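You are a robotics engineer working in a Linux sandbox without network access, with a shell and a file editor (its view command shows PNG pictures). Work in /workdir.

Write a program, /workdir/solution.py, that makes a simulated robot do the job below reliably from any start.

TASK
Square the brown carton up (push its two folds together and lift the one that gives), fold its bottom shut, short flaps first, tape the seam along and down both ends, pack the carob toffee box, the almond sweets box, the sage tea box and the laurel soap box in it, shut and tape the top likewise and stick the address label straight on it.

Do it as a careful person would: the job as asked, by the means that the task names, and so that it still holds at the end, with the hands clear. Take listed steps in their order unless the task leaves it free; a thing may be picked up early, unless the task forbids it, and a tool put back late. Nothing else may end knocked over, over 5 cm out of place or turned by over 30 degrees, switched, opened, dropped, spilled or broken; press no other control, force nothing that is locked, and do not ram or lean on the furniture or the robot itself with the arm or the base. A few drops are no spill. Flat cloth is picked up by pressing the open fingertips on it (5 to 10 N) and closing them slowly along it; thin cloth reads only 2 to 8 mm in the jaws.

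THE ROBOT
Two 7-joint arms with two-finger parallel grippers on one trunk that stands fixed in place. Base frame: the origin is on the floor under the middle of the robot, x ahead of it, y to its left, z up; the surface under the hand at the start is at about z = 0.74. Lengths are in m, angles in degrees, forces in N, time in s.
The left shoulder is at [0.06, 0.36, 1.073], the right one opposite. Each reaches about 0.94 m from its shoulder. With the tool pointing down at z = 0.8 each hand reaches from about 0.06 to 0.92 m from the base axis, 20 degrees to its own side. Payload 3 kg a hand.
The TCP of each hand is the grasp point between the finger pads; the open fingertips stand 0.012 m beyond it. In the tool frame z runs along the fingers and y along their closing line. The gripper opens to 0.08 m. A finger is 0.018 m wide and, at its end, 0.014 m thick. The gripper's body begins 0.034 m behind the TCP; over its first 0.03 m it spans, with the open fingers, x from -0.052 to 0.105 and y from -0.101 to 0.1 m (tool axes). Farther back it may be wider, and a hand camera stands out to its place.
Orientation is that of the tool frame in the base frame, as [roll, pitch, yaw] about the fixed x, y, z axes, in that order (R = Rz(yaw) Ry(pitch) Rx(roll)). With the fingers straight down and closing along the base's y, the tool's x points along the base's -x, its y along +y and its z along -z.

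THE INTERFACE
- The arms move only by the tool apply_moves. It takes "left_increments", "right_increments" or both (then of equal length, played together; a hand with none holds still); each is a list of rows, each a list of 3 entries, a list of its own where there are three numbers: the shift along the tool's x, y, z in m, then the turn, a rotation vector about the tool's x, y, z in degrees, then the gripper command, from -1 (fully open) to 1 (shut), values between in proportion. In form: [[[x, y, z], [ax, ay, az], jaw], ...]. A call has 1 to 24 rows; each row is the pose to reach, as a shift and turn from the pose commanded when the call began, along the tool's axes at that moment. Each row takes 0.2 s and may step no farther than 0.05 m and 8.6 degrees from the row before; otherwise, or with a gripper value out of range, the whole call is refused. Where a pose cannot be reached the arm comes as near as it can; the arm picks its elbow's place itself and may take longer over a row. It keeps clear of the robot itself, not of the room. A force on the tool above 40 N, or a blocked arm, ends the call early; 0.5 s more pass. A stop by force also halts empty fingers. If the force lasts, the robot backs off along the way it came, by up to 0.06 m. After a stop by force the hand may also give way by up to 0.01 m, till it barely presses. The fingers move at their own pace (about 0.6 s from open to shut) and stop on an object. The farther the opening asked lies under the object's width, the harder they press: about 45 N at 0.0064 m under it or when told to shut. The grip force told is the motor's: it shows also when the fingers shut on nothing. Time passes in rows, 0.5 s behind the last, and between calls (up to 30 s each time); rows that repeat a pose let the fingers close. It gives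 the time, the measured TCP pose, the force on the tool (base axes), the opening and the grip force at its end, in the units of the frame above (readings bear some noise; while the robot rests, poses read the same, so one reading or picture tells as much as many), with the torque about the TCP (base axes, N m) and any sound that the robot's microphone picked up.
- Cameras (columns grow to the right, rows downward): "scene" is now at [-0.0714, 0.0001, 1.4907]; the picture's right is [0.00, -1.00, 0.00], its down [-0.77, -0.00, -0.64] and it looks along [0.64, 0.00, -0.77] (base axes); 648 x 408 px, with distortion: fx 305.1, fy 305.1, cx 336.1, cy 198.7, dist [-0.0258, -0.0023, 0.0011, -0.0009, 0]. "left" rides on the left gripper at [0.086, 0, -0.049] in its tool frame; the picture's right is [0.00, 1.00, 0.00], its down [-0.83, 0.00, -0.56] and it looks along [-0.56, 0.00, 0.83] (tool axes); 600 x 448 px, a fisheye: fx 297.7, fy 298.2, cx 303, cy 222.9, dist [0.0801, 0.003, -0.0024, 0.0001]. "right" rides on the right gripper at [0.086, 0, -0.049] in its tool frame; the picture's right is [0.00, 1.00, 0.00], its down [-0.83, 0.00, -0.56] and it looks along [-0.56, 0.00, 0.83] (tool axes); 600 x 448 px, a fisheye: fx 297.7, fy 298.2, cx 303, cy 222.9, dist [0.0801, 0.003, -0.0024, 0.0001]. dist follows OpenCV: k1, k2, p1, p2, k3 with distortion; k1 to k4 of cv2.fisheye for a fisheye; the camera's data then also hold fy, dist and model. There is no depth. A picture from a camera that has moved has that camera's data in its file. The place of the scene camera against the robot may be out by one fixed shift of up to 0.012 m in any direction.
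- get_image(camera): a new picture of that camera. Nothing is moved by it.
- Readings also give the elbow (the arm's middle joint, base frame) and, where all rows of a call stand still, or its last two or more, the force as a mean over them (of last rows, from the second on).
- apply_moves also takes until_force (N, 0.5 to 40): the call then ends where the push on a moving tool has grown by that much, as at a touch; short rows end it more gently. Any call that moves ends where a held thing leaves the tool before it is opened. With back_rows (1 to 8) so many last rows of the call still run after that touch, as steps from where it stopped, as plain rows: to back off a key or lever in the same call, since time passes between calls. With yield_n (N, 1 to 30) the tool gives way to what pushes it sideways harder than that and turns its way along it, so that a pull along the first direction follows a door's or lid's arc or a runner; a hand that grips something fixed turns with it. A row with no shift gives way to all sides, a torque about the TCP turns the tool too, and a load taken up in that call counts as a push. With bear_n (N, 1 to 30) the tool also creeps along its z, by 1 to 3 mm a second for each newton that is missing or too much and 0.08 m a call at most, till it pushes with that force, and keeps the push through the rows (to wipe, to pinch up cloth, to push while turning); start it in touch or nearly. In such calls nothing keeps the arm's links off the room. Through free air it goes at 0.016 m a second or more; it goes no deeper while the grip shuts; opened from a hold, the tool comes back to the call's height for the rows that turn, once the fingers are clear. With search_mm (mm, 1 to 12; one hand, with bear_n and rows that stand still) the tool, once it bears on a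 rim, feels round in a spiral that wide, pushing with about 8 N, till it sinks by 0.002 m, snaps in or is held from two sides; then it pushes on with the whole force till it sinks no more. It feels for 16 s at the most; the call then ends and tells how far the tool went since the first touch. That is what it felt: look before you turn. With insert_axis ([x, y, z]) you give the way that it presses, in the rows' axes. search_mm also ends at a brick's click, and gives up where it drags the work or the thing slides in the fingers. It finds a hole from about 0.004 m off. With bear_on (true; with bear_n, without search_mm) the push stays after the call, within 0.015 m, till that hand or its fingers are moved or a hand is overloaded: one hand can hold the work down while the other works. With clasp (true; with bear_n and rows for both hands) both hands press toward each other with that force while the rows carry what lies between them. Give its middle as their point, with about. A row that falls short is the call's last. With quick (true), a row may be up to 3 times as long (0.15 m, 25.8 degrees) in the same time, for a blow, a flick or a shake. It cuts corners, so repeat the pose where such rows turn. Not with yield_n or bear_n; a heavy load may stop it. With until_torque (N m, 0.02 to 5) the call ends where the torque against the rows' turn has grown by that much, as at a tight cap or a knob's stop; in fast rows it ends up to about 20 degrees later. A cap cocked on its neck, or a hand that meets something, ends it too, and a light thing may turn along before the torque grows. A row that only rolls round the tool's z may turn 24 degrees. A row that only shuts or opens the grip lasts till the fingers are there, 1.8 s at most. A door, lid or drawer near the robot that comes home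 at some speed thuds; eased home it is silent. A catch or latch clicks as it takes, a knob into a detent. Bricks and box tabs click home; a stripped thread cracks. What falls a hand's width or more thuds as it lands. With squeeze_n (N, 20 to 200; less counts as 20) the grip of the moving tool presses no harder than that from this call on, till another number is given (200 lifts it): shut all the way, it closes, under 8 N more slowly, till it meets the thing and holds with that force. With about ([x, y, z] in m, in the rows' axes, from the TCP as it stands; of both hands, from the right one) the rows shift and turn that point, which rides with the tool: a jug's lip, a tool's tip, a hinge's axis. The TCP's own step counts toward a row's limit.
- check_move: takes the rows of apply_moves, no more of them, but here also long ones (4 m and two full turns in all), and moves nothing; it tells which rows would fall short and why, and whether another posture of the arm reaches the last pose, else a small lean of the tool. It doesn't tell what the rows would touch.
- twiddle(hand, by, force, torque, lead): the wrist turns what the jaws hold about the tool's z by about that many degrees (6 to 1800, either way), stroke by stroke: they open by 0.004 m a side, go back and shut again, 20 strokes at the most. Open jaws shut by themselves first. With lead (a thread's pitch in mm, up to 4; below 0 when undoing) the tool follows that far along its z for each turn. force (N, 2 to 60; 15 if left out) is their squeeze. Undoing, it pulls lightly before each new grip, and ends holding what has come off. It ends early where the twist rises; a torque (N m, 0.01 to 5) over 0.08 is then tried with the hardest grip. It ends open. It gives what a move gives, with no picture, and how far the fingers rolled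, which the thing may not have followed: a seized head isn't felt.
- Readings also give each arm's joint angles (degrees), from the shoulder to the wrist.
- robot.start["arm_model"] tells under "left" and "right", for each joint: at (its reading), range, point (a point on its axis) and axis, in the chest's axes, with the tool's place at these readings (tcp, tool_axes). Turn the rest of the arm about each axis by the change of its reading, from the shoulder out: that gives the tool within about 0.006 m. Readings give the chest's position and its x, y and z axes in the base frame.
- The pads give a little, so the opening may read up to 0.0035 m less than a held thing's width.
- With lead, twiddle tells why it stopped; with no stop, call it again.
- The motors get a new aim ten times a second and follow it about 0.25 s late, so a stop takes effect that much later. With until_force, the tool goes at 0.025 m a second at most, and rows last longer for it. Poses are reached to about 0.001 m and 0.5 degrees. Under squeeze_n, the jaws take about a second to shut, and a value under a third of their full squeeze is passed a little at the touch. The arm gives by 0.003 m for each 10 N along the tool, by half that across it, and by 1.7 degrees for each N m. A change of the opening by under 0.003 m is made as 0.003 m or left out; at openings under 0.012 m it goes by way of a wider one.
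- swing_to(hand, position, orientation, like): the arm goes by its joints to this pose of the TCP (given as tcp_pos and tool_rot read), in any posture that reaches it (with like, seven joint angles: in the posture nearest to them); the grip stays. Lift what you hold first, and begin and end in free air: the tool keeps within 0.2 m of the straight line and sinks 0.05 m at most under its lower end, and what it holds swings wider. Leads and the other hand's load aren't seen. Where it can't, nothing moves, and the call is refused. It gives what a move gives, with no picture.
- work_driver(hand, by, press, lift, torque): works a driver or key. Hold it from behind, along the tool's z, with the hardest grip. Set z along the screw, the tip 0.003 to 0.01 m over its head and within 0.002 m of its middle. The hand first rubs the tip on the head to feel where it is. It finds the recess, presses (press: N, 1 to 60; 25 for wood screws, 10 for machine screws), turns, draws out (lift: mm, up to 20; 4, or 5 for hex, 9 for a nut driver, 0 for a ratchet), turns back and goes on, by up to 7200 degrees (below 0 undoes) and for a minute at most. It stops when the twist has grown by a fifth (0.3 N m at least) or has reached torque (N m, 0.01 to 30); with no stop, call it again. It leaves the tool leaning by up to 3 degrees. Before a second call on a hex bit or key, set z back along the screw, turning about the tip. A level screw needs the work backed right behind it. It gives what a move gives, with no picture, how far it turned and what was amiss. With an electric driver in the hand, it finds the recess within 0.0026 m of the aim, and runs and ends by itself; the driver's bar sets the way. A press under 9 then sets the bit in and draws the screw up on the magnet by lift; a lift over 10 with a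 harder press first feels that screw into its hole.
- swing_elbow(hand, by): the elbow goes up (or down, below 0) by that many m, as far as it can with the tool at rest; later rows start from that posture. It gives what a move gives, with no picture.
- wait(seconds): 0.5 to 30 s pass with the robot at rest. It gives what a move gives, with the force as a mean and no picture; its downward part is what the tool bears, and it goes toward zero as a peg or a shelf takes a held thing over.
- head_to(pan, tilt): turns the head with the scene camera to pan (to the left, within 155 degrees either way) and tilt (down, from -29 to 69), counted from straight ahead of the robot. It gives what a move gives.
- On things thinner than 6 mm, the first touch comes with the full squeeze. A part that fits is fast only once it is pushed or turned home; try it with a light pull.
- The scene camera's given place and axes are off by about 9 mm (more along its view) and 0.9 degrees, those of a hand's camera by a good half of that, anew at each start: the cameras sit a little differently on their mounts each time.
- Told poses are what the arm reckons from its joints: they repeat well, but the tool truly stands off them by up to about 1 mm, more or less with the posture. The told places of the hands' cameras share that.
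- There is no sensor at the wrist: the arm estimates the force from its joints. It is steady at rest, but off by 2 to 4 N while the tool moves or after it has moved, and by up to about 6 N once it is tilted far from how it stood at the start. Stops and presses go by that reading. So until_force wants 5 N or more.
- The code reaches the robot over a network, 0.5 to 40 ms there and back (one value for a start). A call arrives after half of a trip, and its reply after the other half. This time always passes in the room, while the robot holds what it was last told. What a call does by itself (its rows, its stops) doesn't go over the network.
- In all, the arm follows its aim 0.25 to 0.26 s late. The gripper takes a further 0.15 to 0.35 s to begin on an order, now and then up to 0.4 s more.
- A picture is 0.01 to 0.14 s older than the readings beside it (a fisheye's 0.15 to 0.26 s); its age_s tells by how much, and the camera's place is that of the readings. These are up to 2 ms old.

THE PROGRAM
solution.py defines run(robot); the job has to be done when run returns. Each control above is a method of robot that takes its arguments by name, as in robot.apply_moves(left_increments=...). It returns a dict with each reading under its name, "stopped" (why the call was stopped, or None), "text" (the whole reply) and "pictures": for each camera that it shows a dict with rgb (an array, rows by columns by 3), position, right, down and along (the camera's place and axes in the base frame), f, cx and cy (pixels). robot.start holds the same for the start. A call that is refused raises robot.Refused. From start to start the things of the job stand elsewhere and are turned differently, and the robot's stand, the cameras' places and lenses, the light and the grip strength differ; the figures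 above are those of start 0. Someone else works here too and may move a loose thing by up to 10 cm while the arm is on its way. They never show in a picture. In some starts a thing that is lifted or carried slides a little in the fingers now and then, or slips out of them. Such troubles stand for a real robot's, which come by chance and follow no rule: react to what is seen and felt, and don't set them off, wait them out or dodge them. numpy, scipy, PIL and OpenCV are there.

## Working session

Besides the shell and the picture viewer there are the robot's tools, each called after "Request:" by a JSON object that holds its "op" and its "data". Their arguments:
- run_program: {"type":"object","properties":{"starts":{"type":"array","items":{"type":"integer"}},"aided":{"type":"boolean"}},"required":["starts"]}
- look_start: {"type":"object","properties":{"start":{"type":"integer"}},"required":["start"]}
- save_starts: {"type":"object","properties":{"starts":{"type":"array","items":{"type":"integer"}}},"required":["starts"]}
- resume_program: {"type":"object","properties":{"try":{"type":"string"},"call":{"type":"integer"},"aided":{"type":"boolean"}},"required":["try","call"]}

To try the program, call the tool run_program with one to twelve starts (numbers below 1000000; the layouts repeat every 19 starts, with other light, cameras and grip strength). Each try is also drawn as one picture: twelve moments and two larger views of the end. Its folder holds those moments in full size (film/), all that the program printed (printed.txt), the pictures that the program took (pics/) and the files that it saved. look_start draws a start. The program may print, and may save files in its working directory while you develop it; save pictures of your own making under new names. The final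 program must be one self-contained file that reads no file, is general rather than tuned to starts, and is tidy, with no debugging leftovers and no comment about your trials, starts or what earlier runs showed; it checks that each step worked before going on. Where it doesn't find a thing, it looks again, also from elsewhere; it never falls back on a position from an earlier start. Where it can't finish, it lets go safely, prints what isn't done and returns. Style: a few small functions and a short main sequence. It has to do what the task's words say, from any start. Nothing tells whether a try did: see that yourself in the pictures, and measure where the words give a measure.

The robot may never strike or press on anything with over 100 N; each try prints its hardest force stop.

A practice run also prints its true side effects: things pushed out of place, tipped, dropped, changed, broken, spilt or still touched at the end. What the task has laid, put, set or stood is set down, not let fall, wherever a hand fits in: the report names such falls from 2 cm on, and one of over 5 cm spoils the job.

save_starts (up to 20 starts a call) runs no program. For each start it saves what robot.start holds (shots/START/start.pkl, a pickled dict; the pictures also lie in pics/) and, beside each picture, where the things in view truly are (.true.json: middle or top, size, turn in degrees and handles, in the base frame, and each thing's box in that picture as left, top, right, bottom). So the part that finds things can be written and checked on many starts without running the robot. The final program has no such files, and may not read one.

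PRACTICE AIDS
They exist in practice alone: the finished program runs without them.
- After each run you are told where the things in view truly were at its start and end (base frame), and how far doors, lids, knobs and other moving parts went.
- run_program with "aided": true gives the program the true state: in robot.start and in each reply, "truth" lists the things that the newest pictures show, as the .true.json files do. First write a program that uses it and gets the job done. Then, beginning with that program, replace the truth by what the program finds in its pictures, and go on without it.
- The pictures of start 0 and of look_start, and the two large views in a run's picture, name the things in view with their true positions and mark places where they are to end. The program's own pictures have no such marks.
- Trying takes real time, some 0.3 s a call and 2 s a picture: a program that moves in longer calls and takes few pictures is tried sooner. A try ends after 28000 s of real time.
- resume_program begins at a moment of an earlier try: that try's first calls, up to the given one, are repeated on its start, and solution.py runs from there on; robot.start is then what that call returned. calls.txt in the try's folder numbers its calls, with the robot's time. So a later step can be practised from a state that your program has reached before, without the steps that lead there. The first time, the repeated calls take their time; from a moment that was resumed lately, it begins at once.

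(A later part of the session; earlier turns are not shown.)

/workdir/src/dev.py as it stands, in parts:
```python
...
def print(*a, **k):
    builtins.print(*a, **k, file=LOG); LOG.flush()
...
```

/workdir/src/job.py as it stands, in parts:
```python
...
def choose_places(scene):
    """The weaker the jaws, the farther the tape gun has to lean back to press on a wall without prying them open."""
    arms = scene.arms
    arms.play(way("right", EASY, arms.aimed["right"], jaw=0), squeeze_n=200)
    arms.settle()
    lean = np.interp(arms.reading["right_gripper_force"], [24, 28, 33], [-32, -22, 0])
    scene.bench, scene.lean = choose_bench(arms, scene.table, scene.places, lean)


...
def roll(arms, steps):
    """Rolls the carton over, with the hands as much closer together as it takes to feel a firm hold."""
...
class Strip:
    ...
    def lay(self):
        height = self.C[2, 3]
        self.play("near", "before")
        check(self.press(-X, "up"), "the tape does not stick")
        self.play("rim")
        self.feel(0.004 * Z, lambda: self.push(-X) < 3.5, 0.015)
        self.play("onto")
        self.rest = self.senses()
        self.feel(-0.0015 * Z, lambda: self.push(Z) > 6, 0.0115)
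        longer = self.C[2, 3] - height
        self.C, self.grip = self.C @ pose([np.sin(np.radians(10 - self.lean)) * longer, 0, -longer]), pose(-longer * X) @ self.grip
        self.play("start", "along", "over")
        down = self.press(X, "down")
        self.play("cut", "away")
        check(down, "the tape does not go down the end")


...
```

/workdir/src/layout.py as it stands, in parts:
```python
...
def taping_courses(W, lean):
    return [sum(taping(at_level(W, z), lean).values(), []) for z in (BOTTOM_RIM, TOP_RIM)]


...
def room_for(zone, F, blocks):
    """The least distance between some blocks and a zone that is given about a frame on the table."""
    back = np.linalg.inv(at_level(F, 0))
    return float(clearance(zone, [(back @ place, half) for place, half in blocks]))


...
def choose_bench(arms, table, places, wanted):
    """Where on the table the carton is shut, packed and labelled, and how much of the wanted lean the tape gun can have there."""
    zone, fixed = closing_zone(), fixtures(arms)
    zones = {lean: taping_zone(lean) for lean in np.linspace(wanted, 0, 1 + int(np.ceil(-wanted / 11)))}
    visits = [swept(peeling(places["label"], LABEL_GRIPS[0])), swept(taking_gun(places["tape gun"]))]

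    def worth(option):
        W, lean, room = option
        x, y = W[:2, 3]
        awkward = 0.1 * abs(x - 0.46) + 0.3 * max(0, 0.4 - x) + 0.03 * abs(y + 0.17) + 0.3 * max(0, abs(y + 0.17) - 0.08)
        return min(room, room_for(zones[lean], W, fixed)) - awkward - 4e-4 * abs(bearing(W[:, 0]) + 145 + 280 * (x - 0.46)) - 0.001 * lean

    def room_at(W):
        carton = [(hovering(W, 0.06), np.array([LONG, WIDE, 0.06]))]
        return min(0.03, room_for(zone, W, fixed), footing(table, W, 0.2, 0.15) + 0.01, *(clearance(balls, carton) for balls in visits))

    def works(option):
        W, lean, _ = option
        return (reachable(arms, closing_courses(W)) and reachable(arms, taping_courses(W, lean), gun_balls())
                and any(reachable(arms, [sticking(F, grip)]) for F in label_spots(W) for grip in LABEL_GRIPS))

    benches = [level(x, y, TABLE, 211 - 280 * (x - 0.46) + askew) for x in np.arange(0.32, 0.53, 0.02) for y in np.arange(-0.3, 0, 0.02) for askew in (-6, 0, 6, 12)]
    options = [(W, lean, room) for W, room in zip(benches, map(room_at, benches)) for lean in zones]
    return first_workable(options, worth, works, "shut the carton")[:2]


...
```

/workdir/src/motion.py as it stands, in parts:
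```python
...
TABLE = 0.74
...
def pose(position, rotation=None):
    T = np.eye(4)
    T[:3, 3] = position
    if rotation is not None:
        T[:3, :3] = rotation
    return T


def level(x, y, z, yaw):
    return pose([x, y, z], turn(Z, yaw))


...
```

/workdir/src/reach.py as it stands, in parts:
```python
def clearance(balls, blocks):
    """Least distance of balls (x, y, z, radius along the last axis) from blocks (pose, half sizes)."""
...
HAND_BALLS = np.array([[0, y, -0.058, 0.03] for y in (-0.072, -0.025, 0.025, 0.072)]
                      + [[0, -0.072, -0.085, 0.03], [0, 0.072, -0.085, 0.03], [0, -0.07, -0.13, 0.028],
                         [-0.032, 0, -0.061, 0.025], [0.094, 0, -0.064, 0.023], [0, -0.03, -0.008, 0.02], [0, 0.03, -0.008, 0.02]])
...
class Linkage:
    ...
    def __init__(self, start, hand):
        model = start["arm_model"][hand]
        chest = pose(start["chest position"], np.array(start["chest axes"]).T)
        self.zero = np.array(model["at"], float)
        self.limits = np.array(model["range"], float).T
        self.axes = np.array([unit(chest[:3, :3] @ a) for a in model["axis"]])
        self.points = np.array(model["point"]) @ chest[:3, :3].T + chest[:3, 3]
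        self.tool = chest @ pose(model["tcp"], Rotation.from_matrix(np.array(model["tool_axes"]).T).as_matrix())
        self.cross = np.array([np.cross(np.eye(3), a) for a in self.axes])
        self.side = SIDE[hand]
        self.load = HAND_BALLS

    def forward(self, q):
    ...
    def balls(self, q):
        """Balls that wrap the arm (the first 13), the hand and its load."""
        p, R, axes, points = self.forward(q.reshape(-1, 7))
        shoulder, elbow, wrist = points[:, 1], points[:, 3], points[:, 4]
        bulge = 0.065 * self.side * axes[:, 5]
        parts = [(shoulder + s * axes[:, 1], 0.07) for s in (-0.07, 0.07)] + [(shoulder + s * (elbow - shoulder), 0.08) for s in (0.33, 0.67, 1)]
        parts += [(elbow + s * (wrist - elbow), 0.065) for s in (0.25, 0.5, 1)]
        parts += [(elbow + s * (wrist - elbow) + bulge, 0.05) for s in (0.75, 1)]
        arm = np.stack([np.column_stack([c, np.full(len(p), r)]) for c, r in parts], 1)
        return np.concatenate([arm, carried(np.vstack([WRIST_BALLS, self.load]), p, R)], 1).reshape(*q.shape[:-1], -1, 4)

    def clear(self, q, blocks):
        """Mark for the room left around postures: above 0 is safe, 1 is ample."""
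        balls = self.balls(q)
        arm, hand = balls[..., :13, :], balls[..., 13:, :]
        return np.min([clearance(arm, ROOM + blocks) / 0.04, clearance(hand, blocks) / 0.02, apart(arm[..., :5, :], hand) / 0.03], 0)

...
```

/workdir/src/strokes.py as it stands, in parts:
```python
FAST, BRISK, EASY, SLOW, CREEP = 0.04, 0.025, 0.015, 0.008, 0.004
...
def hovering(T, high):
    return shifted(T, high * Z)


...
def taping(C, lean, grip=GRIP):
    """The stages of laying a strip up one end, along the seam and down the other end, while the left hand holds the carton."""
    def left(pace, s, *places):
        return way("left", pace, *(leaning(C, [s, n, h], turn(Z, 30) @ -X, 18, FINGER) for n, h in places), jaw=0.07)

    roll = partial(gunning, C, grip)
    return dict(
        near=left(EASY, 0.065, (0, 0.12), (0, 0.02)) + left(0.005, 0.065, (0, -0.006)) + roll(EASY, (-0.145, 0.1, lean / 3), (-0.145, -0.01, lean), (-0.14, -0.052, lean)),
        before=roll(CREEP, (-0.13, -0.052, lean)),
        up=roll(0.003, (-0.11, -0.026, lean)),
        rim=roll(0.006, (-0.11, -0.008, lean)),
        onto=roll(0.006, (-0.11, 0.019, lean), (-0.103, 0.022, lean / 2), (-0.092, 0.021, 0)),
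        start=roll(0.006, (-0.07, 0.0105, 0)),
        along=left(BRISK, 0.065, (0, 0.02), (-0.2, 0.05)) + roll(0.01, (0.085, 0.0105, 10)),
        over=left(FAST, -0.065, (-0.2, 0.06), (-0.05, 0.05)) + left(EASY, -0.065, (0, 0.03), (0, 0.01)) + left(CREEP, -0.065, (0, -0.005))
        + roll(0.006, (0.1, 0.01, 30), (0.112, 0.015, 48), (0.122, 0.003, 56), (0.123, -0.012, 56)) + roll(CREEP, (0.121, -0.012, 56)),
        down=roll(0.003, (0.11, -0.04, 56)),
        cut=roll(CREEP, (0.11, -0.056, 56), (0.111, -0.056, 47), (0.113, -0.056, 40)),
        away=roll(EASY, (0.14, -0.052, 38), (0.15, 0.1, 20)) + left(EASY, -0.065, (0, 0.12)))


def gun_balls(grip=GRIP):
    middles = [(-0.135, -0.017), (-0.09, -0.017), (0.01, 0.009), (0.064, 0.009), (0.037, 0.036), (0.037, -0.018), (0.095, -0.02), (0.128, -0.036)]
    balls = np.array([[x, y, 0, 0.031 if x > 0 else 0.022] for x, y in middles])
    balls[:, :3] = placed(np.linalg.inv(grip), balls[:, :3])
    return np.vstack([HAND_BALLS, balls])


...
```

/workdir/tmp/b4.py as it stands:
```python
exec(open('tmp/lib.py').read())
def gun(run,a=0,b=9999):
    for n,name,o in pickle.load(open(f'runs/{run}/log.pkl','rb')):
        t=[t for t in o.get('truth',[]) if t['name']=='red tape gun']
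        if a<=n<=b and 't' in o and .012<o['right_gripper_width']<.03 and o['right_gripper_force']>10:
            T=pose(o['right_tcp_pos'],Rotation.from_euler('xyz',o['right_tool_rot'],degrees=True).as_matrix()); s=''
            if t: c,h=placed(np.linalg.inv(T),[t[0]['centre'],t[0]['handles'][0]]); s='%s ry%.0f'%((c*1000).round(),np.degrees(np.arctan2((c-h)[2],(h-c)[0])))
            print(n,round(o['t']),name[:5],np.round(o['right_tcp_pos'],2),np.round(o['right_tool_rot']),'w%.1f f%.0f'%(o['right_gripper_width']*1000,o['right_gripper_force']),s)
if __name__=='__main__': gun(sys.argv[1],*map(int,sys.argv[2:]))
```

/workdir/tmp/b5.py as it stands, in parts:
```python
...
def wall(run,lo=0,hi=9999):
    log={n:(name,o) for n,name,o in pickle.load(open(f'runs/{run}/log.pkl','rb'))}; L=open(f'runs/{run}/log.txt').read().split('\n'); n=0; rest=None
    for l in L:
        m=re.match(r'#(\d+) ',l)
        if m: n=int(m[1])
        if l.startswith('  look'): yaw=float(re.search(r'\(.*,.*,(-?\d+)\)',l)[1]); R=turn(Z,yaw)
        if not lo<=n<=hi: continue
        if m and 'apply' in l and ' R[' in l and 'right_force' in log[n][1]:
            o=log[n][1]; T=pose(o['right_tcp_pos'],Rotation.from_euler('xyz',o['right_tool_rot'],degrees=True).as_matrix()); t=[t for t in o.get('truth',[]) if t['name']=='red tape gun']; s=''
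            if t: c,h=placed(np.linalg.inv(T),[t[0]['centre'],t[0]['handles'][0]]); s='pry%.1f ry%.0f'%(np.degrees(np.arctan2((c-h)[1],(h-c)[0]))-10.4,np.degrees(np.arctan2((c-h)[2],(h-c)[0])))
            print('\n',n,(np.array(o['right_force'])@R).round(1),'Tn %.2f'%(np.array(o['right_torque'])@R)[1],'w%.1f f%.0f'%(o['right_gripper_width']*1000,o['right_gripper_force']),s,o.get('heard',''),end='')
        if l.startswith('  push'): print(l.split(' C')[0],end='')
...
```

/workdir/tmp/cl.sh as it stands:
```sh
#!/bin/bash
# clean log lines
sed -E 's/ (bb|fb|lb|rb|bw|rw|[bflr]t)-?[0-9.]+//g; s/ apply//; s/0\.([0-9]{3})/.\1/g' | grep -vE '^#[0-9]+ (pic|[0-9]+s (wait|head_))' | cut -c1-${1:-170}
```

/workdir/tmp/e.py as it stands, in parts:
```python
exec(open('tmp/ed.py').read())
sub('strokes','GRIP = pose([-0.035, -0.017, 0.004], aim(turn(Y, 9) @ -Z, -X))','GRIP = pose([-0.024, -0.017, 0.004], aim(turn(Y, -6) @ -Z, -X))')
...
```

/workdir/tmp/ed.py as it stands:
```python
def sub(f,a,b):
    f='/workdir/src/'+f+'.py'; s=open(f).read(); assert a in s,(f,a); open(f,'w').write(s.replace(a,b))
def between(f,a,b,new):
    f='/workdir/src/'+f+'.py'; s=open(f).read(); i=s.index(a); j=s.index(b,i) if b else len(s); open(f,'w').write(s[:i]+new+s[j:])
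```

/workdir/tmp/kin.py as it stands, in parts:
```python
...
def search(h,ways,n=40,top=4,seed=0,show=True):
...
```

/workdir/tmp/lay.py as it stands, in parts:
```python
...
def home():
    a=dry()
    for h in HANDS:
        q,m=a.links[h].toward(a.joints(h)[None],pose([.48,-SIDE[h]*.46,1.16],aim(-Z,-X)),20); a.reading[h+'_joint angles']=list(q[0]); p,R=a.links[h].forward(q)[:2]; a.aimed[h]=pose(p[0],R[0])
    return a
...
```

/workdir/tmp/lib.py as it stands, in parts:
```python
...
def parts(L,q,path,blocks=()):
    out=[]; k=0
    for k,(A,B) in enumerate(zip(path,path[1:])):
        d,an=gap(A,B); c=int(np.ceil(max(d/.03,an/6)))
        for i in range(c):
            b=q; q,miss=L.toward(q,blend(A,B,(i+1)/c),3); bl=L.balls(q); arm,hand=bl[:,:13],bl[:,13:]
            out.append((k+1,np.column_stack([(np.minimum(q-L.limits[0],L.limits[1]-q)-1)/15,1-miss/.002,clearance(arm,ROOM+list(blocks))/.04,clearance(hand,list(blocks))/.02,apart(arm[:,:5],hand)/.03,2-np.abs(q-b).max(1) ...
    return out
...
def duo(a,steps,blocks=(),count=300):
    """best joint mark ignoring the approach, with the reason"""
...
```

View /workdir/runs/076_start17/film.png

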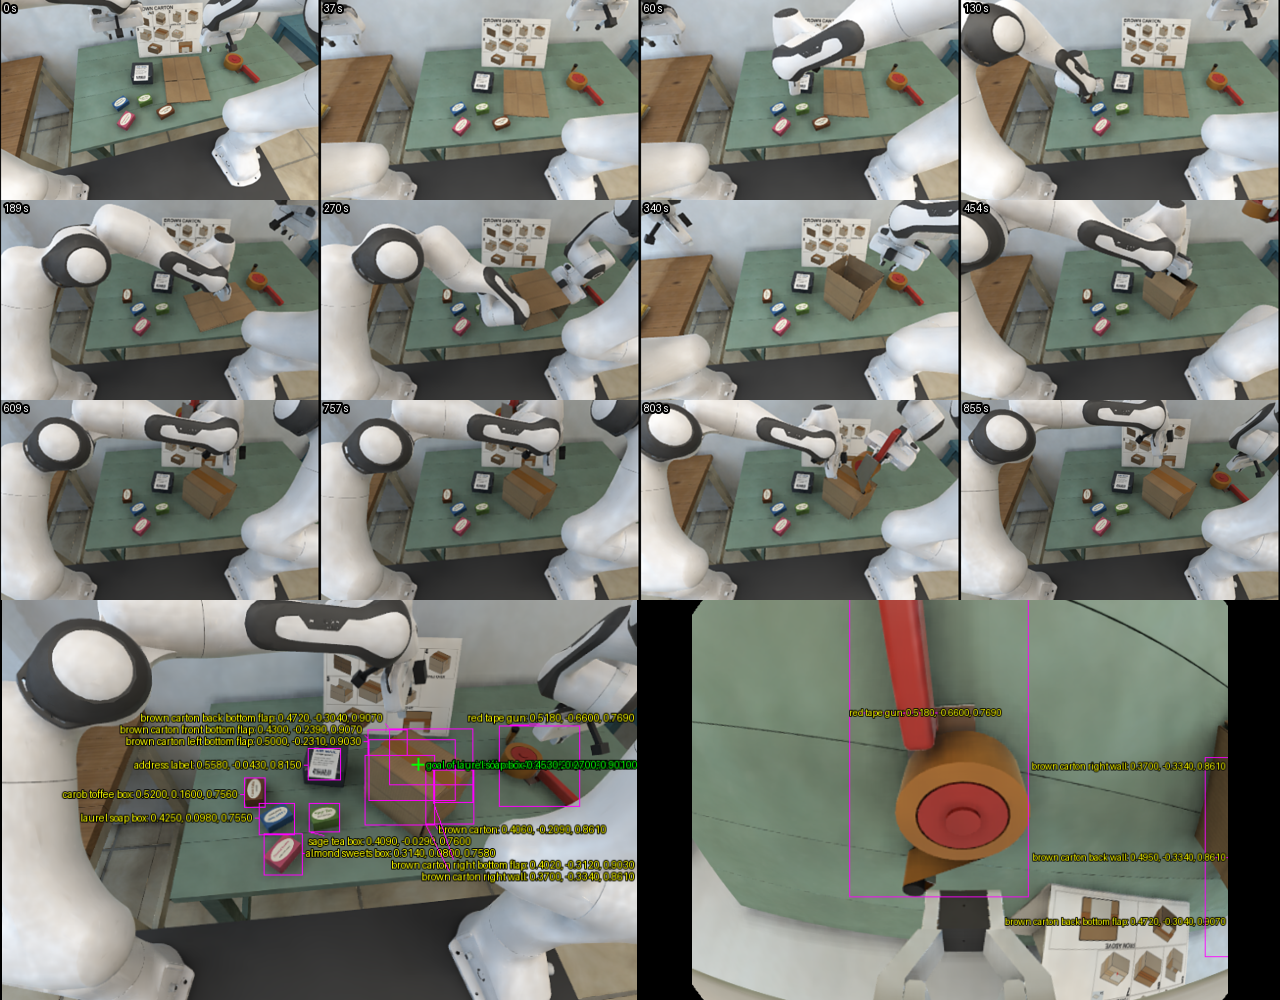

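```bash
cd /workdir && sed -i 's/n=0; rest=None/n=0; R=np.eye(3)/' tmp/b5.py && python3 tmp/b5.py 076_start17 0 90 | cut -c1-150 | tail -42
```

```text
 36 [-4.  -1.4 -5.5] Tn 0.57 w22.2 f22 pry1.9 ry5 rip
 37 [-3.6 -2.1 -6.1] Tn 0.68 w22.2 f22 pry1.4 ry5   push 6.3 [-110 0 -8]
 38 [-4.3 -1.5 -5.8] Tn 0.54 w22.2 f22 pry1.8 ry5   push 5.7 [-110 0 -4]
 39 [-3.9 -1.8 -5.9] Tn 0.45 w22.2 f22 pry1.5 ry5   push 5.2 [-110 0 -0]
 40 [-4.2 -1.5 -4.6] Tn 0.45 w22.2 f23 pry1.9 ry5   push 5.3 [-110 0 4]
 41 [-2.4 -1.9 -3.7] Tn 0.09 w22.2 f22 pry1.3 ry6   push 3.1 [-110 0 8]
 42 [-1.5 -1.7  1.6] Tn -0.16 w21.8 f22 pry-0.3 ry6 rip  push 0.0 [-92 0 21]
 43 [-1.8 -1.5  4.8] Tn -0.20 w21.8 f22 pry-0.3 ry6   push 2.9 [-92 0 19]
 44 [-2.5 -1.2 10.6] Tn -0.29 w21.8 f22 pry-0.2 ry6   push 8.3 [-92 0 18]
 45 [-3.9 -1.4 12.7] Tn -0.39 w22.2 f21 pry-0.7 ry6 rip
 47 [-2.3 -2.5 15.1] Tn -0.03 w21.8 f22 pry-0.8 ry6 rip, rip, rip
 51 [ 0.  -1.1 -3.6] Tn -0.31 w21.8 f22 pry0.0 ry5 
 52 [-0.5 -2.1 -5.8] Tn -0.35 w21.8 f22 pry0.2 ry5 
 53 [-0.1 -1.9 -5.9] Tn -0.28 w21.8 f22 pry-0.1 ry5   push 0.0 [121 0 -12]
 54 [-0.2 -1.8 -5.3] Tn -0.21 w21.8 f21 pry0.0 ry5   push -0.5 [119 0 -12]
 55 [ 0.  -2.  -5.1] Tn -0.27 w21.8 f22 pry0.2 ry5   push -0.0 [117 0 -12]
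 56 [-0.  -1.7 -4.7] Tn -0.32 w21.8 f22 pry0.2 ry5   push 0.2 [115 0 -12]
 57 [ 2.4 -1.8 -4.9] Tn -0.52 w22.2 f22 pry-0.7 ry5   push 3.7 [113 0 -12]
 58 [ 2.2 -1.7 -4.9] Tn -0.59 w22.2 f22 pry-1.5 ry5   push 4.1 [111 0 -12]
 59 [ 2.2 -1.7 -5.3] Tn -0.54 w22.6 f22 pry-2.1 ry5   push 5.5 [109 0 -12]
 60 [ 2.5 -1.8 -4.9] Tn -0.57 w22.6 f22 pry-2.6 ry5   push 5.7 [107 0 -12]
 61 [ 2.4 -1.9 -5.1] Tn -0.58 w23.0 f22 pry-4.1 ry4   push 7.3 [105 0 -12]
 62 [ 0.7 -2.  -5.1] Tn -0.41 w23.0 f22 pry-4.2 ry5   push 5.8 [110 -0 -40]
 63 [ 1.9 -2.4 -4.4] Tn -0.65 w23.0 f22 pry-4.6 ry5   push 7.6 [108 -0 -40]
 64 [ 2.2 -2.6 -4.9] Tn -0.62 w23.4 f22 pry-5.5 ry5   push 9.1 [106 -0 -40]
 65 [ 1.5 -2.3 -5.1] Tn -0.67 w23.8 f22 pry-6.4 ry5   push 10.8 [104 0 -40]
 66 [ 1.9 -2.1 -4.7] Tn -0.66 w23.8 f22 pry-7.3 ry5   push 10.8 [102 -0 -40]
 67 [ 1.9 -2.1 -4.2] Tn -0.73 w24.2 f22 pry-8.9 ry5   push 12.9 [100 0 -40]
 68 [ 9.8 -1.5  2.9] Tn -0.38 w24.6 f22 pry-10.3 ry4 
 69 [-0.9 -2.1 -5.2] Tn -0.10 w24.6 f22 pry-10.1 ry5 snap
 72 [-0.7 -2.1 -4.9] Tn -0.11 w24.6 f22 pry-10.4 ry4 
 74 [ 0. -1. -4.] Tn -0.34 w21.8 f22 pry0.4 ry14 
 75 [ 0.8 -1.3 -4.3] Tn -0.14 w21.8 f22 pry0.1 ry14 
 77 [ 0.6 -0.7 -3.2] Tn -0.18 w21.8 f22 pry0.5 ry15 
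 78 [ 0.5 -1.6  1.6] Tn 0.02 w21.8 f22 pry0.7 ry6 
 79 [-0.1 -0.4 -0.1] Tn -0.15 w49.9 f0 pry0.7 ry6 
 80 [ 0.6 -0.3 -1. ] Tn 0.18 w49.9 f0 pry0.7 ry6 
 81 [ 0.5 -1.5 -0.9] Tn 0.11 w49.9 f0 pry0.7 ry6 
 85 [-0.1 -0.6  0.2] Tn 0.16 w49.9 f0  
 86 [ 0.2 -1.3 -0.4] Tn -0.12 w49.9 f0 pry0.4 ry6 
 89 [-0.2 -0.7  0.2] Tn -0.04 w60.1 f0 pry0.1 ry6 
 90 [-0.2 -0.6 -0.5] Tn -0.09 w60.1 f0 pry0.0 ry6 
```

```bash
cd /workdir && python3 tmp/b5.py 076_start17 24 36 | cut -c1-150; echo; python3 tmp/b4.py 076_start17 14 75 | awk 'NR%3==1' | cut -c1-120; python3 - <<'E'
import cv2,numpy as np
a=cv2.imread('/workdir/runs/076_start17/film/09_757s.png'); b=cv2.imread('/workdir/runs/076_start17/film/08_609s.png'); print(a.shape)
h,w=a.shape[:2]
f=lambda a: cv2.resize(a[int(.25*h):int(.7*h),int(.5*w):int(.8*w)],None,fx=3,fy=3,interpolation=cv2.INTER_CUBIC)
cv2.imwrite('/workdir/tmp/a.jpg',np.hstack([f(b),f(a)]))
E
```

```text
 24 [-1.1 -2.  -5.5] Tn -0.18 w21.8 f22 pry0.1 ry6   push 0.0 [-130 0 -52]
 25 [-0.8 -2.  -5.3] Tn -0.18 w21.8 f22 pry0.5 ry6   push -0.0 [-128 0 -52]
 26 [-1.  -2.4 -5.5] Tn -0.05 w21.8 f23 pry0.6 ry6   push 0.6 [-126 0 -52]
 27 [-0.7 -2.6 -5.8] Tn -0.05 w21.8 f22 pry0.5 ry6   push 0.6 [-124 0 -52]
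 28 [-0.6 -2.3 -5.8] Tn -0.04 w21.8 f22 pry0.4 ry6   push 0.6 [-122 0 -52]
 29 [-0.2 -2.  -5.9] Tn -0.10 w21.8 f22 pry0.4 ry6   push 0.2 [-120 0 -52]
 30 [-0.6 -2.5 -5.7] Tn -0.06 w21.8 f21 pry0.6 ry6   push 0.5 [-118 0 -52]
 31 [-2.2 -2.1 -6. ] Tn 0.15 w21.8 f22 pry-0.3 ry6   push 1.8 [-116 -0 -52]
 32 [-3.7 -2.2 -6. ] Tn 0.46 w21.8 f22 pry0.4 ry6   push 3.6 [-114 -0 -52]
 33 [-5.5 -2.1 -4.7] Tn 0.61 w22.2 f22 pry0.2 ry6   push 6.3 [-112 0 -52]
 34 [-5.4 -2.3 -4.9] Tn 0.63 w22.2 f22 pry0.6 ry6   push 6.4 [-110 -0 -52]
 35 [-5.7 -2.2 -4.8] Tn 0.72 w22.2 f22 pry1.6 ry5   push 6.9 [-108 -0 -52]
 36 [-4.  -1.4 -5.5] Tn 0.57 w22.2 f22 pry1.9 ry5 rip

14 458 swing [ 0.59 -0.17  1.2 ] [178. -84. 130.] w21.8 f23 [-27.  17.   6.] ry6
17 462 wait [ 0.59 -0.17  1.17] [-179.  -84.  125.] w21.8 f21 [-26.  17.   6.] ry7
23 470 apply [ 0.59 -0.18  1.02] [-180.  -84.  125.] w21.8 f22 [-26.  16.   6.] ry7
26 472 apply [ 0.58 -0.18  1.02] [-179.  -84.  125.] w21.8 f23 [-26.  17.   6.] ry6
29 474 apply [ 0.57 -0.19  1.02] [-180.  -84.  125.] w21.8 f22 [-27.  17.   6.] ry6
32 476 apply [ 0.57 -0.19  1.02] [171. -84. 135.] w21.8 f22 [-26.  17.   6.] ry6
35 479 apply [ 0.56 -0.19  1.02] [169. -84. 137.] w22.2 f22 [-27.  18.   6.] ry5
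38 483 apply [ 0.56 -0.19  1.07] [171. -84. 135.] w22.2 f22 [-26.  17.   6.] ry5
41 486 apply [ 0.56 -0.19  1.08] [179. -84. 128.] w22.2 f22 [-26.  17.   6.] ry6
44 489 apply [ 0.55 -0.21  1.09] [-174.  -84.  120.] w21.8 f22 [-27.  16.   6.] ry6
47 498 apply [ 0.38 -0.33  1.09] [ 120.  -78. -174.] w21.8 f22 [-27.  16.   7.] ry6
50 506 apply [ 0.38 -0.33  1.09] [ 120.  -78. -174.] w21.8 f22 [-27.  17.   6.] ry6
53 515 apply [ 0.25 -0.42  1.02] [  94.  -34. -151.] w21.8 f22 [-26.  17.   6.] ry5
56 517 apply [ 0.26 -0.42  1.02] [  94.  -34. -151.] w21.8 f22 [-26.  17.   6.] ry5
59 519 apply [ 0.26 -0.41  1.02] [  94.  -34. -151.] w22.6 f22 [-27.  16.   6.] ry5
62 523 apply [ 0.27 -0.41  0.99] [  94.  -34. -151.] w23.0 f22 [-28.  15.   7.] ry5
65 525 apply [ 0.27 -0.41  0.99] [  94.  -34. -151.] w23.8 f22 [-29.  14.   7.] ry5
68 531 apply [ 0.3  -0.39  1.  ] [  97.  -50. -153.] w24.6 f22 [-29.  11.   6.] ry4
71 537 apply [ 0.32 -0.37  1.18] [ 106.  -69. -160.] w24.6 f22 [-29.  11.   6.] ry4
74 545 apply [ 0.49 -0.64  1.2 ] [ 178.    3. -170.] w21.8 f22 [-26.  17.  12.] ry14
(400, 640, 3)
```

View /workdir/tmp/a.jpg

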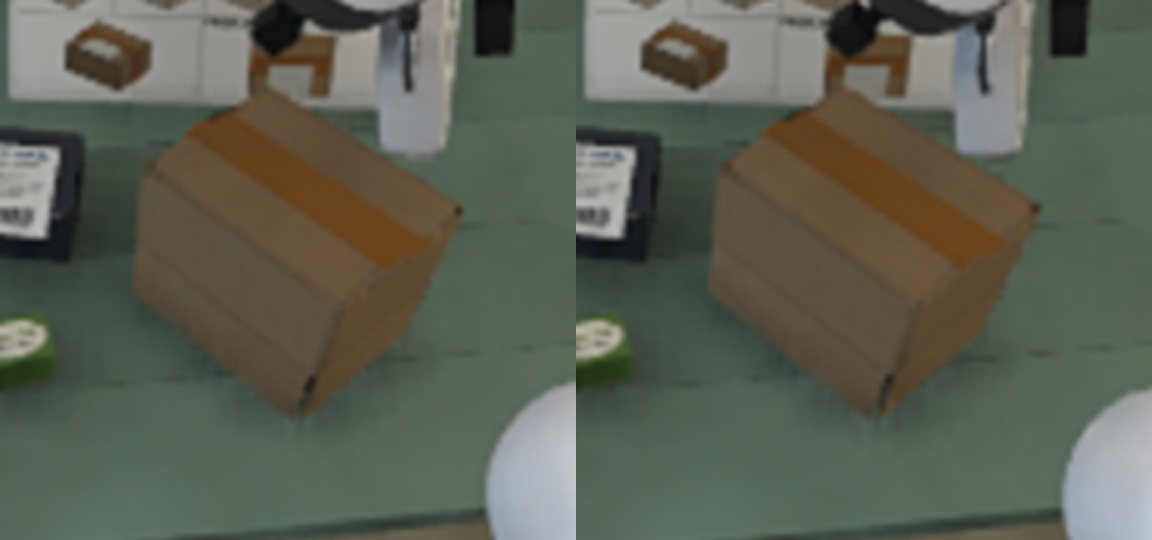

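```bash
cd /workdir
python3 - <<'E'
exec(open('tmp/ed.py').read())
between('strokes','''        near=left(EASY''','''        start=roll(''','''        near=left(EASY, 0.065, (0, 0.12), (0, 0.02)) + left(0.005, 0.065, (0, -0.006)) + roll(EASY, (-0.145, 0.1, 0), (-0.145, -0.01, 0), (-0.14, -0.052, 0)),
        before=roll(CREEP, (-0.13, -0.052, 0)),
        up=roll(0.003, (-0.11, -0.026, 0)),
        rim=roll(0.006, (-0.11, -0.008, 0)),
        onto=roll(0.006, (-0.11, 0.019, 0), (-0.103, 0.022, 0), (-0.092, 0.021, 0)),
''')
sub('strokes','''(0.122, 0.003, 56), (0.123, -0.012, 56)) + roll(CREEP, (0.121, -0.012, 56)),
        down=roll(0.003, (0.11, -0.04, 56)),''','''(0.122, 0.003, lean), (0.123, -0.012, lean)) + roll(CREEP, (0.121, -0.012, lean)),
        down=roll(0.003, (0.108, -0.037, lean)),''')
sub('job','''self.C @ pose([np.sin(np.radians(10 - self.lean)) * longer, 0, -longer])''','''hovering(self.C, -longer)''')
sub('job','''has to lean back to press on a wall without''','''has to lean over to press on the last wall without''')
sub('job','''[24, 28, 33], [-32, -22, 0])''','''[16, 22], [78, 56])''')
sub('layout','''np.linspace(wanted, 0, 1 + int(np.ceil(-wanted / 11)))''','''np.linspace(wanted, 56, 1 + int(np.ceil((wanted - 56) / 8)))''')
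sub('layout',''' - 0.001 * lean''',''' + 0.002 * lean''')
sub('reach','''        self.load = HAND_BALLS
''','''        self.column = (pose(self.points[1] - 0.19 * Z), np.array([0.07, 0.07, 0.15]))
        self.load = HAND_BALLS
''')
sub('reach','clearance(hand, blocks) / 0.02','clearance(hand, blocks + [self.column]) / 0.02')
sub('reach','''+ bulge, 0.05) for''','''+ bulge, 0.07) for''')
E
grep -n "near=\|before=\|start=roll\|down=" src/strokes.py | cut -c1-120
cat > tmp/t1.py <<'E'
exec(open('tmp/lay.py').read().split("if __name__")[0])
a=home(); a.links['right'].load=gun_balls()
for lean in map(float,sys.argv[1:]):
  for x in (.38,.42,.46,.50):
    print(lean,x,end=': ')
    for y in (-.28,-.22,-.16,-.1):
        best=[]
        for askew in (0,):
            W=level(x,y,TABLE,211-280*(x-.46)+askew); r=min(duo(a,c,count=200) for c in taping_courses(W,lean)); print('%.2f %-14s'%r,end=' ')
    print(flush=True)
E
OMP_NUM_THREADS=1 python3 tmp/t1.py 56 > tmp/o1.txt & OMP_NUM_THREADS=1 python3 tmp/t1.py 76 > tmp/o2.txt; wait; cat tmp/o1.txt tmp/o2.txt
```

```text
207:        near=left(EASY, 0.065, (0, 0.12), (0, 0.02)) + left(0.005, 0.065, (0, -0.006)) + roll(EASY, (-0.145, 0.1, 0)
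208:        before=roll(CREEP, (-0.13, -0.052, 0)),
212:        start=roll(0.006, (-0.07, 0.0105, 0)),
216:        down=roll(0.003, (0.108, -0.037, lean)),
56.0 0.38: 0.67 b@19:20-28     0.67 b@19:20-28     0.67 b@19:20-28     0.39 l:j4@17        
56.0 0.42: 0.67 b@19:20-28     0.67 b@19:20-28     0.67 b@19:20-28     0.67 b@19:20-28     
56.0 0.46: 0.67 b@19:20-28     0.67 b@19:20-28     0.67 b@19:20-28     0.49 r:j4@25        
56.0 0.5: 0.67 b@19:20-28     0.67 b@19:20-28     0.35 r:j4@25        0.16 r:j4@24        
76.0 0.38: 0.67 b@19:20-28     0.67 b@19:20-28     0.67 b@19:20-28     1.00 r:miss@27      
76.0 0.42: 0.67 b@19:20-28     0.67 b@19:20-28     0.92 r:self@24      0.76 r:j4@24        
76.0 0.46: 0.67 b@19:20-28     1.00 r:miss@27      0.62 r:j4@24        0.27 r:j4@24        
76.0 0.5: 1.00 r:miss@27      0.51 r:j4@24        0.10 r:j4@24        -0.07 r:self@24      
```

```bash
cd /workdir && sed -i 's|clearance(hand,list(blocks))/.02|clearance(hand,list(blocks)+[L.column])/.02|' tmp/lib.py && (OMP_NUM_THREADS=1 python3 tmp/lay.py 77 0 1 2 3 4 5 6 7 8 > tmp/o1.txt & OMP_NUM_THREADS=1 python3 tmp/lay.py 77 9 10 11 12 13 14 15 16 17 18 > tmp/o2.txt; wait; cat tmp/o1.txt tmp/o2.txt)
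```

```text
Still running in the background as job /tmp/bash_jobs.1000/af3099c9d2cf (pid 15976).
```

```bash
cd /workdir && cat tmp/o1.txt tmp/o2.txt; grep -n "FAILED\|STEP\|bench\|choose_open\|route" runs/075_start14/log.txt | cut -c1-200 | head -20
```

```text
0 [1]W (0.46,-0.22,-143) lean 77.0 82 31 [1]O (0.46,-0.22,-85) 20 from (0.56,-0.23,-113) 34s
1 [3]W (0.48,-0.26,-149) lean 77.0 42 35 [1]O (0.48,-0.22,-85) 20 from (0.61,-0.24,-81) 48s
2 [1]W (0.44,-0.20,-137) lean 77.0 50 30 [8]O (0.38,-0.16,-78) 14 from (0.41,-0.17,-90) 45s
3 [3]W (0.40,-0.18,-132) lean 77.0 72 31 [1]O (0.38,-0.16,-78) 14 from (0.41,-0.17,-90) 60s
4 [2]W (0.44,-0.16,-137) lean 77.0 56 30 [2]O (0.38,-0.11,-78) 15 from (0.41,-0.12,-90) 47s
5 [4]W (0.42,-0.18,-132) lean 77.0 67 28 [1]O (0.42,-0.13,-78) 24 from (0.36,-0.21,-68) 79s
6 [16]W (0.50,-0.24,-148) lean 77.0 84 47 [1]O (0.52,-0.23,-85) 41 from (0.59,-0.21,-79) 104s
7 [6]W (0.46,-0.22,-143) lean 77.0 42 35 [1]O (0.46,-0.17,-85) 19 from (0.59,-0.20,177) 109s
9 [2]W (0.44,-0.10,-137) lean 77.0 34 31 [1]O (0.42,-0.02,-85) 17 from (0.39,-0.11,-72) 44s
10 [15]W (0.50,-0.18,-148) lean 77.0 29 31 [1]O (0.46,-0.13,-78) 17 from (0.42,-0.18,-20) 226s
11 [8]W (0.46,-0.20,-143) lean 70.0 36 29 [1]O (0.40,-0.13,-78) 19 from (0.36,-0.21,-4) 137s
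12 [5]W (0.46,-0.22,-143) lean 77.0 88 68 [1]O (0.46,-0.22,-85) 28 from (0.59,-0.19,-70) 87s
2:STEP 0 look_around call 1 t 1.1
79:STEP 1 choose_places call 48 t 65.2
82:  bench (0.360,-0.080,-109) lean -15 of -15 23s
83:STEP 2 lay_out call 50 t 68.2
84:  choose_opening (0.400,-0.250,-92) 9s
85:  route (0.351,-0.180,-91) (0.400,-0.250,-92) 2s
152:STEP 3 square_up call 104 t 178.8
190:  FAILED a move was stopped (stopped in row 19 (right hand): the force on the tool passed its limit at 41 N (the readings are from after the stop); the command run:1814 insist:1392 square_up:1527 
220:  FAILED the arms find no way to their next place square_up:1527 work:1454 at_carton:1343 approach:1336 ready:348 ['-0.49 l2r0', '-0.44 l2r0', '-0.39 l2r0', '-0.34 l2r0'] [0.97, 1.0, 1.0, 1.0]
241:  FAILED the arms find no way to their next place square_up:1527 work:1454 at_carton:1343 approach:1336 ready:348 ['-0.49 l2r0', '-0.44 l2r0', '-0.39 l2r0', '-0.34 l2r0'] [0.97, 1.0, 1.0, 1.0]
262:  FAILED the arms find no way to their next place square_up:1527 work:1454 at_carton:1343 approach:1336 ready:348 ['-0.49 l2r0', '-0.44 l2r0', '-0.39 l2r0', '-0.34 l2r0'] [0.97, 1.0, 1.0, 1.0]
```

```bash
cd /workdir && python3 - <<'E'
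exec(open('tmp/ed.py').read())
sub('layout','room_for(zones[lean], W, fixed))','room_for(zones[lean], W, fixed + [arms.links["right"].column]))')
E
sed -n 140,222p runs/075_start14/log.txt | tmp/cl.sh 210
```

```text
  look lying (.350,-.180,-91) [1] sh1.00 err[-0 0] yaw-0.4 tilt0  0s
#95 170s L[.314 -.182 .899] F[0.3 1.2 -0.7] w58 R[.384 -.328 .899] F[1.0 2.5 2.0] w30 lw2.0
#96 171s L[.314 -.182 .799] F[-0.1 0.3 -1.0] w30 R[.385 -.328 .799] F[-0.2 0.4 0.1] w30 lw2.0
#97 174s L[.314 -.181 .765] F[-1.4 3.7 10.9] w30 R[.385 -.328 .764] F[-2.6 -1.1 21.6] w30 lw2.0
#98 176s L[.362 -.250 .764] F[-3.9 5.2 9.4] w30 R[.431 -.397 .765] F[-3.0 4.9 18.0] w30 lw2.0
#99 177s L[.364 -.251 .789] F[0.2 0.6 -0.5] w30 R[.431 -.400 .788] F[-0.1 1.5 1.0] w30 lw2.0
#100 178s L[.364 -.251 .899] F[-0.1 -0.1 -1.4] w30 R[.430 -.400 .899] F[2.4 2.0 0.9] w30 lw2.0
  look lying (.399,-.249,-92) [1] sh1.00 err[0 -0] yaw-0.0 tilt0  1s
STEP 3 square_up call 104 t 178.8
#105 182s L[.405 -.122 .876] F[0.4 -0.5 0.1] w30 lw2.0
#106 184s R[.429 -.399 1.137] F[0.9 1.9 -0.4] w30 lw2.0
#107 190s swing R[.390 -.523 1.137] F[1.2 0.8 0.0] w30 lw2.0
#108 192s R[.389 -.523 .875] F[-0.3 1.5 1.0] w30 lw2.0
  enter right True dq [-1  1  0  0  1  1  0] [  89   62 -132  141   38   84   30]
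  ready 0 / 1 3.26 l0r2 1s
  look lying (.399,-.249,-91) [0] sh0.99 err[-0 -0] yaw-0.5 tilt0  0s
#113 195s L[.403 -.122 .874] F[-0.8 0.5 -0.3] w40 R[.392 -.524 .875] F[0.8 0.6 0.6] w40 lw2.0
#114 196s L[.403 -.121 .795] F[-0.3 0.0 0.1] w40 R[.392 -.524 .795] F[0.6 0.9 -0.5] w40 lw2.0
#115 198s L[.403 -.122 .754] F[-0.3 0.0 -1.0] w40 R[.392 -.524 .755] F[2.5 1.2 -0.2] w40 lw2.0
#116 203s L[.402 -.134 .754] F[0.9 5.3 -1.2] w40 R[.393 -.479 .835] F[1.1 -4.0 1.0] w40 lw34.2
#117 208s L[.403 -.133 .757] F[-0.2 1.5 0.5] w40 R[.395 -.411 .888] F[0.4 1.7 1.3] w40 lw70.0
#118 212s L[.402 -.134 .756] F[-1.4 0.4 -0.2] w40 R[.393 -.487 .855] F[1.0 1.4 -0.5] w40 lw23.2
#119 214s R[.393 -.498 .958] F[1.5 0.8 -0.8] w40 lw23.2
  look lying (.395,-.245,-91) [23] sh0.83 err[1 3] yaw0.0 tilt0 lw23 1s
#124 218s R[.394 -.498 1.137] F[-0.6 0.7 1.2] w40 lw23.2
#125 224s swing R[.391 -.482 1.137] F[0.2 0.2 2.2] w40 lw23.2
#126 226s R[.390 -.482 .895] F[-1.7 1.9 2.1] w40 lw23.2
  enter right True dq [0 0 0 0 0 0 0] [-41 -34  11 140  19  82 -35]
#127 230s L[.397 -.121 .857] F[-1.0 0.2 0.0] w40 lw23.2
  ready 0 / 1 3.23 r2l1 1s
  look lying (.397,-.248,-92) [25] sh0.97 err[-1 1] yaw0.6 tilt0 lw23 0s
#132 232s L[.400 -.123 .856] F[-1.7 1.0 0.0] w40 R[.391 -.483 .900] F[-1.0 -0.5 0.6] w40 lw23.2
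#133 238s L[.401 -.129 .758] F[-1.9 13.2 5.7] w40 R[.393 -.426 .869] F[-2.8 -15.5 13.0] w41 lw46.3
#134 242s L[.402 -.101 .757] F[0.1 2.9 0.5] w40 R[.396 -.320 .910] F[2.8 -0.2 4.1] w40 lw88.1 stopped in row 19 (right hand): the force on the tool passed its limit at 41 N (the readings are from after the stop
  FAILED a move was stopped (stopped in row 19 (right hand): the force on the tool passed its limit at 41 N (the readings are from after the stop); the command run:1814 insist:1392 square_up:1527 work:1457 play
a move was stopped (stopped in row 19 (right hand): the force on the tool passed its limit at 41 N (the readings are from after the stop); the commanded pose is now the measured one)
#135 245s L[.401 -.090 .865] F[-1.9 -0.2 -0.2] w40 lw88.1
#136 248s R[.396 -.328 1.019] F[0.9 -0.6 0.9] w40 lw35.4
#138 254s L[.520 .400 1.136] F[-2.2 0.1 -0.5] w40 lw35.4
#139 257s R[.520 -.400 1.137] F[0.6 1.8 0.4] w40
  WITHDRAW ['3.54 l0r0'] [0.83, 0.83, 0.97]
  LET GO done
#140 263s L[.402 -.123 .857] F[-1.4 0.8 -0.4] w40 lw35.4
#141 266s R[.391 -.483 .900] F[-0.5 -1.2 0.9] w40 lw35.4
  ready 0 / 1 3.17 l0r0 1s
  look lying (.405,-.163,-93) [36] sh1.00 err[-2 0] yaw-0.3 tilt0 lw35 1s
  NOT POISED []
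#146 275s L[.519 .400 1.136] F[-1.9 -1.0 0.7] w40
#147 278s R[.519 -.402 1.138] F[-0.5 1.6 0.7] w40
  WITHDRAW ['-0.49 l2r0'] [1.0, 1.0, 1.0]
#148 281s L[.469 .341 1.156] F[-1.5 -0.4 0.5] w40
#149 283s R[.470 -.342 1.157] F[0.1 1.1 2.3] w40 lw35.4
  WITHDRAW ['-0.49 l2r0', '-0.44 l2r0'] [1.0, 1.0, 1.0]
#150 286s L[.519 .281 1.196] F[-1.2 0.8 -1.1] w40 lw35.4
#151 287s R[.520 -.281 1.197] F[-0.5 0.9 0.2] w40
  WITHDRAW ['-0.49 l2r0', '-0.44 l2r0', '-0.39 l2r0'] [1.0, 1.0, 1.0]
#152 290s L[.470 .221 1.256] F[-1.6 0.1 -0.1] w40
#153 291s R[.470 -.222 1.258] F[-0.5 0.4 1.0] w40
  WITHDRAW ['-0.49 l2r0', '-0.44 l2r0', '-0.39 l2r0', '-0.34 l2r0'] [1.0, 1.0, 1.0]
  FAILED the arms find no way to their next place square_up:1527 work:1454 at_carton:1343 approach:1336 ready:348 ['-0.49 l2r0', '-0.44 l2r0', '-0.39 l2r0', '-0.34 l2r0'] [0.97, 1.0, 1.0, 1.0]
the arms find no way to their next place
#154 292s L[.470 .221 1.256] F[-1.0 0.7 1.6] w40
```

View /workdir/runs/075_start14/film.png

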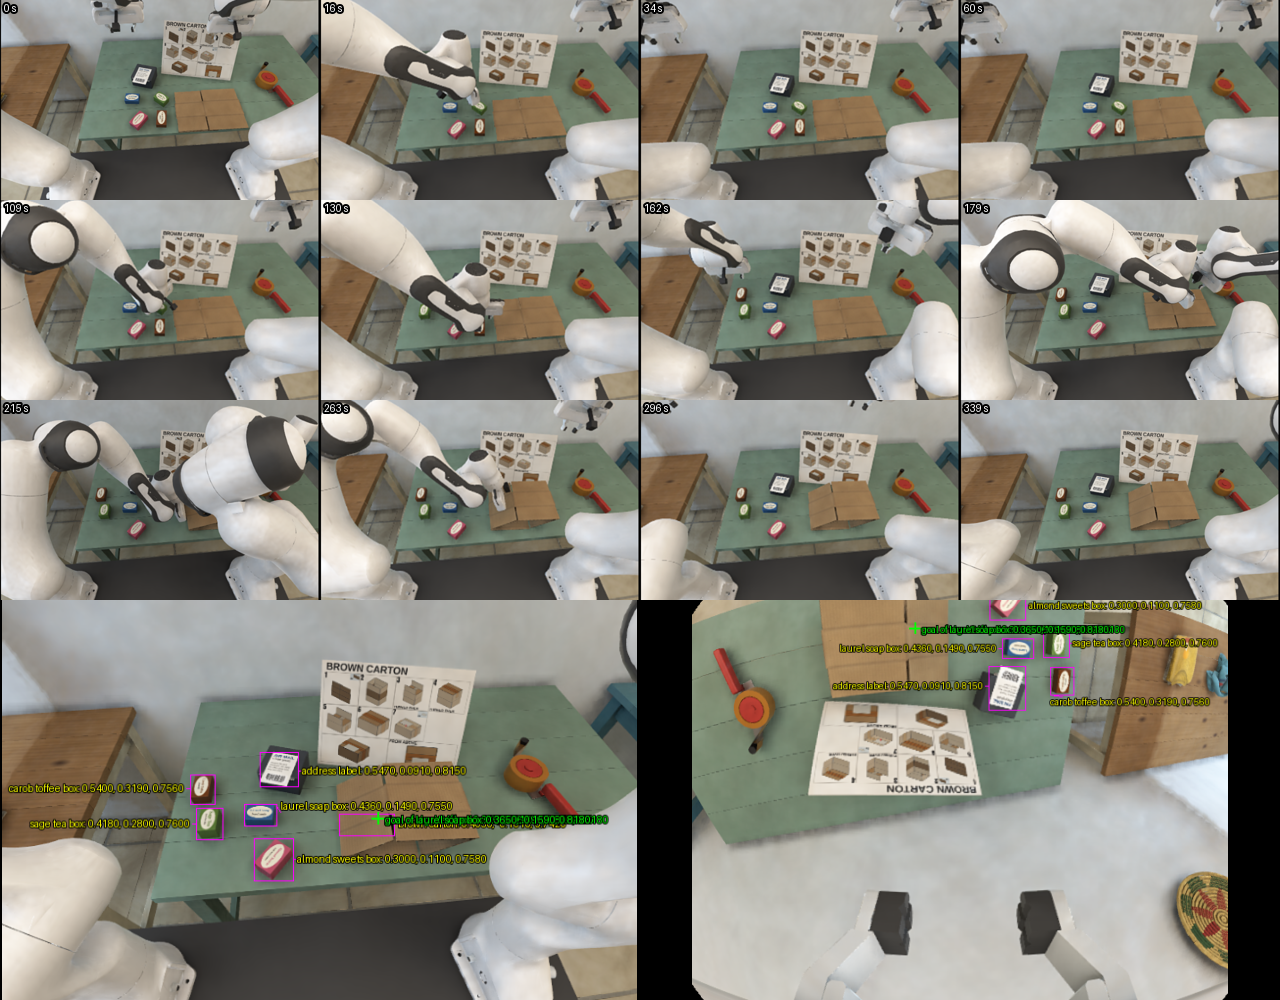

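```bash
cd /workdir && cat tmp/o1.txt tmp/o2.txt | grep -E "^(8|13|14|15|16|17|18) "; cat > tmp/t2.py <<'E'
exec(open('tmp/lib.py').read())
import re
for run in sorted(glob.glob('runs/075_*')+glob.glob('runs/067_*')):
    L=open(run+'/log.txt').read().split('\n'); on=False; out=[]; k=0
    for l in L:
        if l.startswith('STEP'): on=l.startswith('STEP 3')
        if not on: continue
        m=re.match(r'#(\d+) \d+s apply L\[(.*?)\] F\[(.*?)\] w40 R\[(.*?)\] F\[(.*?)\] w4\d.* lw([\d.]+)(.*)',l)
        if m:
            fl,fr=np.array(m[3].split(),float),np.array(m[5].split(),float)
            if np.linalg.norm(fr)>7 or 'stopped' in m[7]: out.append('%s:%d(%d,%d)%s'%(m[1],float(m[6]),fr[1],fr[2],'STOP'*('stopped' in m[7])))
        if l.startswith('  look lying'): out.append(re.search(r'\[ ?(\d+)\]',l)[1]+re.search(r'err\[.*?\]',l)[0][3:])
    print(run[5:],*out)
E
python3 tmp/t2.py | cut -c1-220; grep -n "134" runs/075_start14/calls.txt | cut -c1-400
```

```text
8 [4]W (0.44,-0.18,-137) lean 77.0 71 32 [1]O (0.42,-0.14,-85) 20 from (0.48,-0.14,-119) 84s
067_start0 1[-0 -1] 23[1 -2] 27[-1 3] 23[-1 -0] 145:46(-11,10) 146:99(0,12) 81[-28 7] 73[-0 2]
067_start10 2[0 1] 179:35(-8,3) 23[1 1] 24[1 1] 194:46(-12,8) 195:99(-1,7) 73[-0 1] 72[2 0]
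067_start13 4[1 1] 26[-2 1] 26[-3 1] 131:46(-12,12) 75[-4 -0] 73[0 2] 156:89(-7,-2) 157:89(-8,-1) 159:89(-6,-2)
067_start2 1[-2 1] 22[-1 3] 23[-0 3] 161:46(-12,10) 162:98(0,11) 73[0 2] 73[1 2] 184:62(-13,0) 54[-2 4] 54[-1 4] 202:100(0,8) 81[-6 4] 78[1 1]
067_start3 2[3 0] 23[4 0] 24[1 1] 165:46(-12,7) 166:98(-2,8) 71[6 1] 72[2 0] 41[1 0]
067_start4 3[-0 -1] 115:35(-7,2) 24[-2 -3] 24[-0 -2] 132:46(-14,11) 133:100(0,11) 74[-2 -1] 73[1 -1]
067_start5 2[1 0] 23[1 1] 23[-0 1] 178:46(-10,9) 179:99(0,12) 73[0 1] 73[-1 1]
067_start7 1[1 0] 21[3 -2] 24[1 2] 145:46(-10,7) 146:98(-1,9) 73[2 -0] 73[3 1]
075_start1 2[-4 -2] 21[-2 -3] 24[-1 2] 193:46(-10,9) 194:98(0,12) 72[1 0] 74[-3 2]
075_start11
075_start12 2[2 -0] 24[2 0] 24[1 -1] 109:46(-10,10) 110:98(0,11) 77[-1 0] 76[1 -1]
075_start14 0[-0 -0] 23[1 3] 25[-1 1] 133:46(-15,13) 134:88(0,4)STOP 36[-2 0]
075_start15 2[0 -0] 27[-0 0] 24[0 1] 145:46(-13,10) 146:97(-1,16) 76[-2 1] 74[1 0]
075_start16 2[0 1] 23[1 1] 23[0 1] 143:46(-10,9) 144:98(0,8) 73[1 2] 72[2 0]
075_start17 1[-1 -2] 23[0 -4] 23[-0 -1] 129:46(-9,7) 130:99(0,8) 73[-1 -1] 72[0 -1]
075_start18 1[-2 1] 23[-0 1] 23[-1 2] 165:46(-11,10) 166:99(-2,9) 72[-0 1] 73[-1 1] 183:85(-9,14) 184:86(-10,16) 185:90(-7,0) 186:90(-9,1)
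075_start3 2[2 1] 26[3 4] 24[2 3] 165:46(-14,9) 166:99(-1,7) 73[0 2] 73[1 1] 204:72(1,-1)STOP
075_start6 2[0 -1] 27[1 2] 25[-1 1] 145:49(-8,11) 146:97(1,13) 75[-1 1] 74[-0 -0] 163:89(-7,1) 164:89(-7,1)
075_start8
075_start9
134:134 242.3 s apply_moves
```

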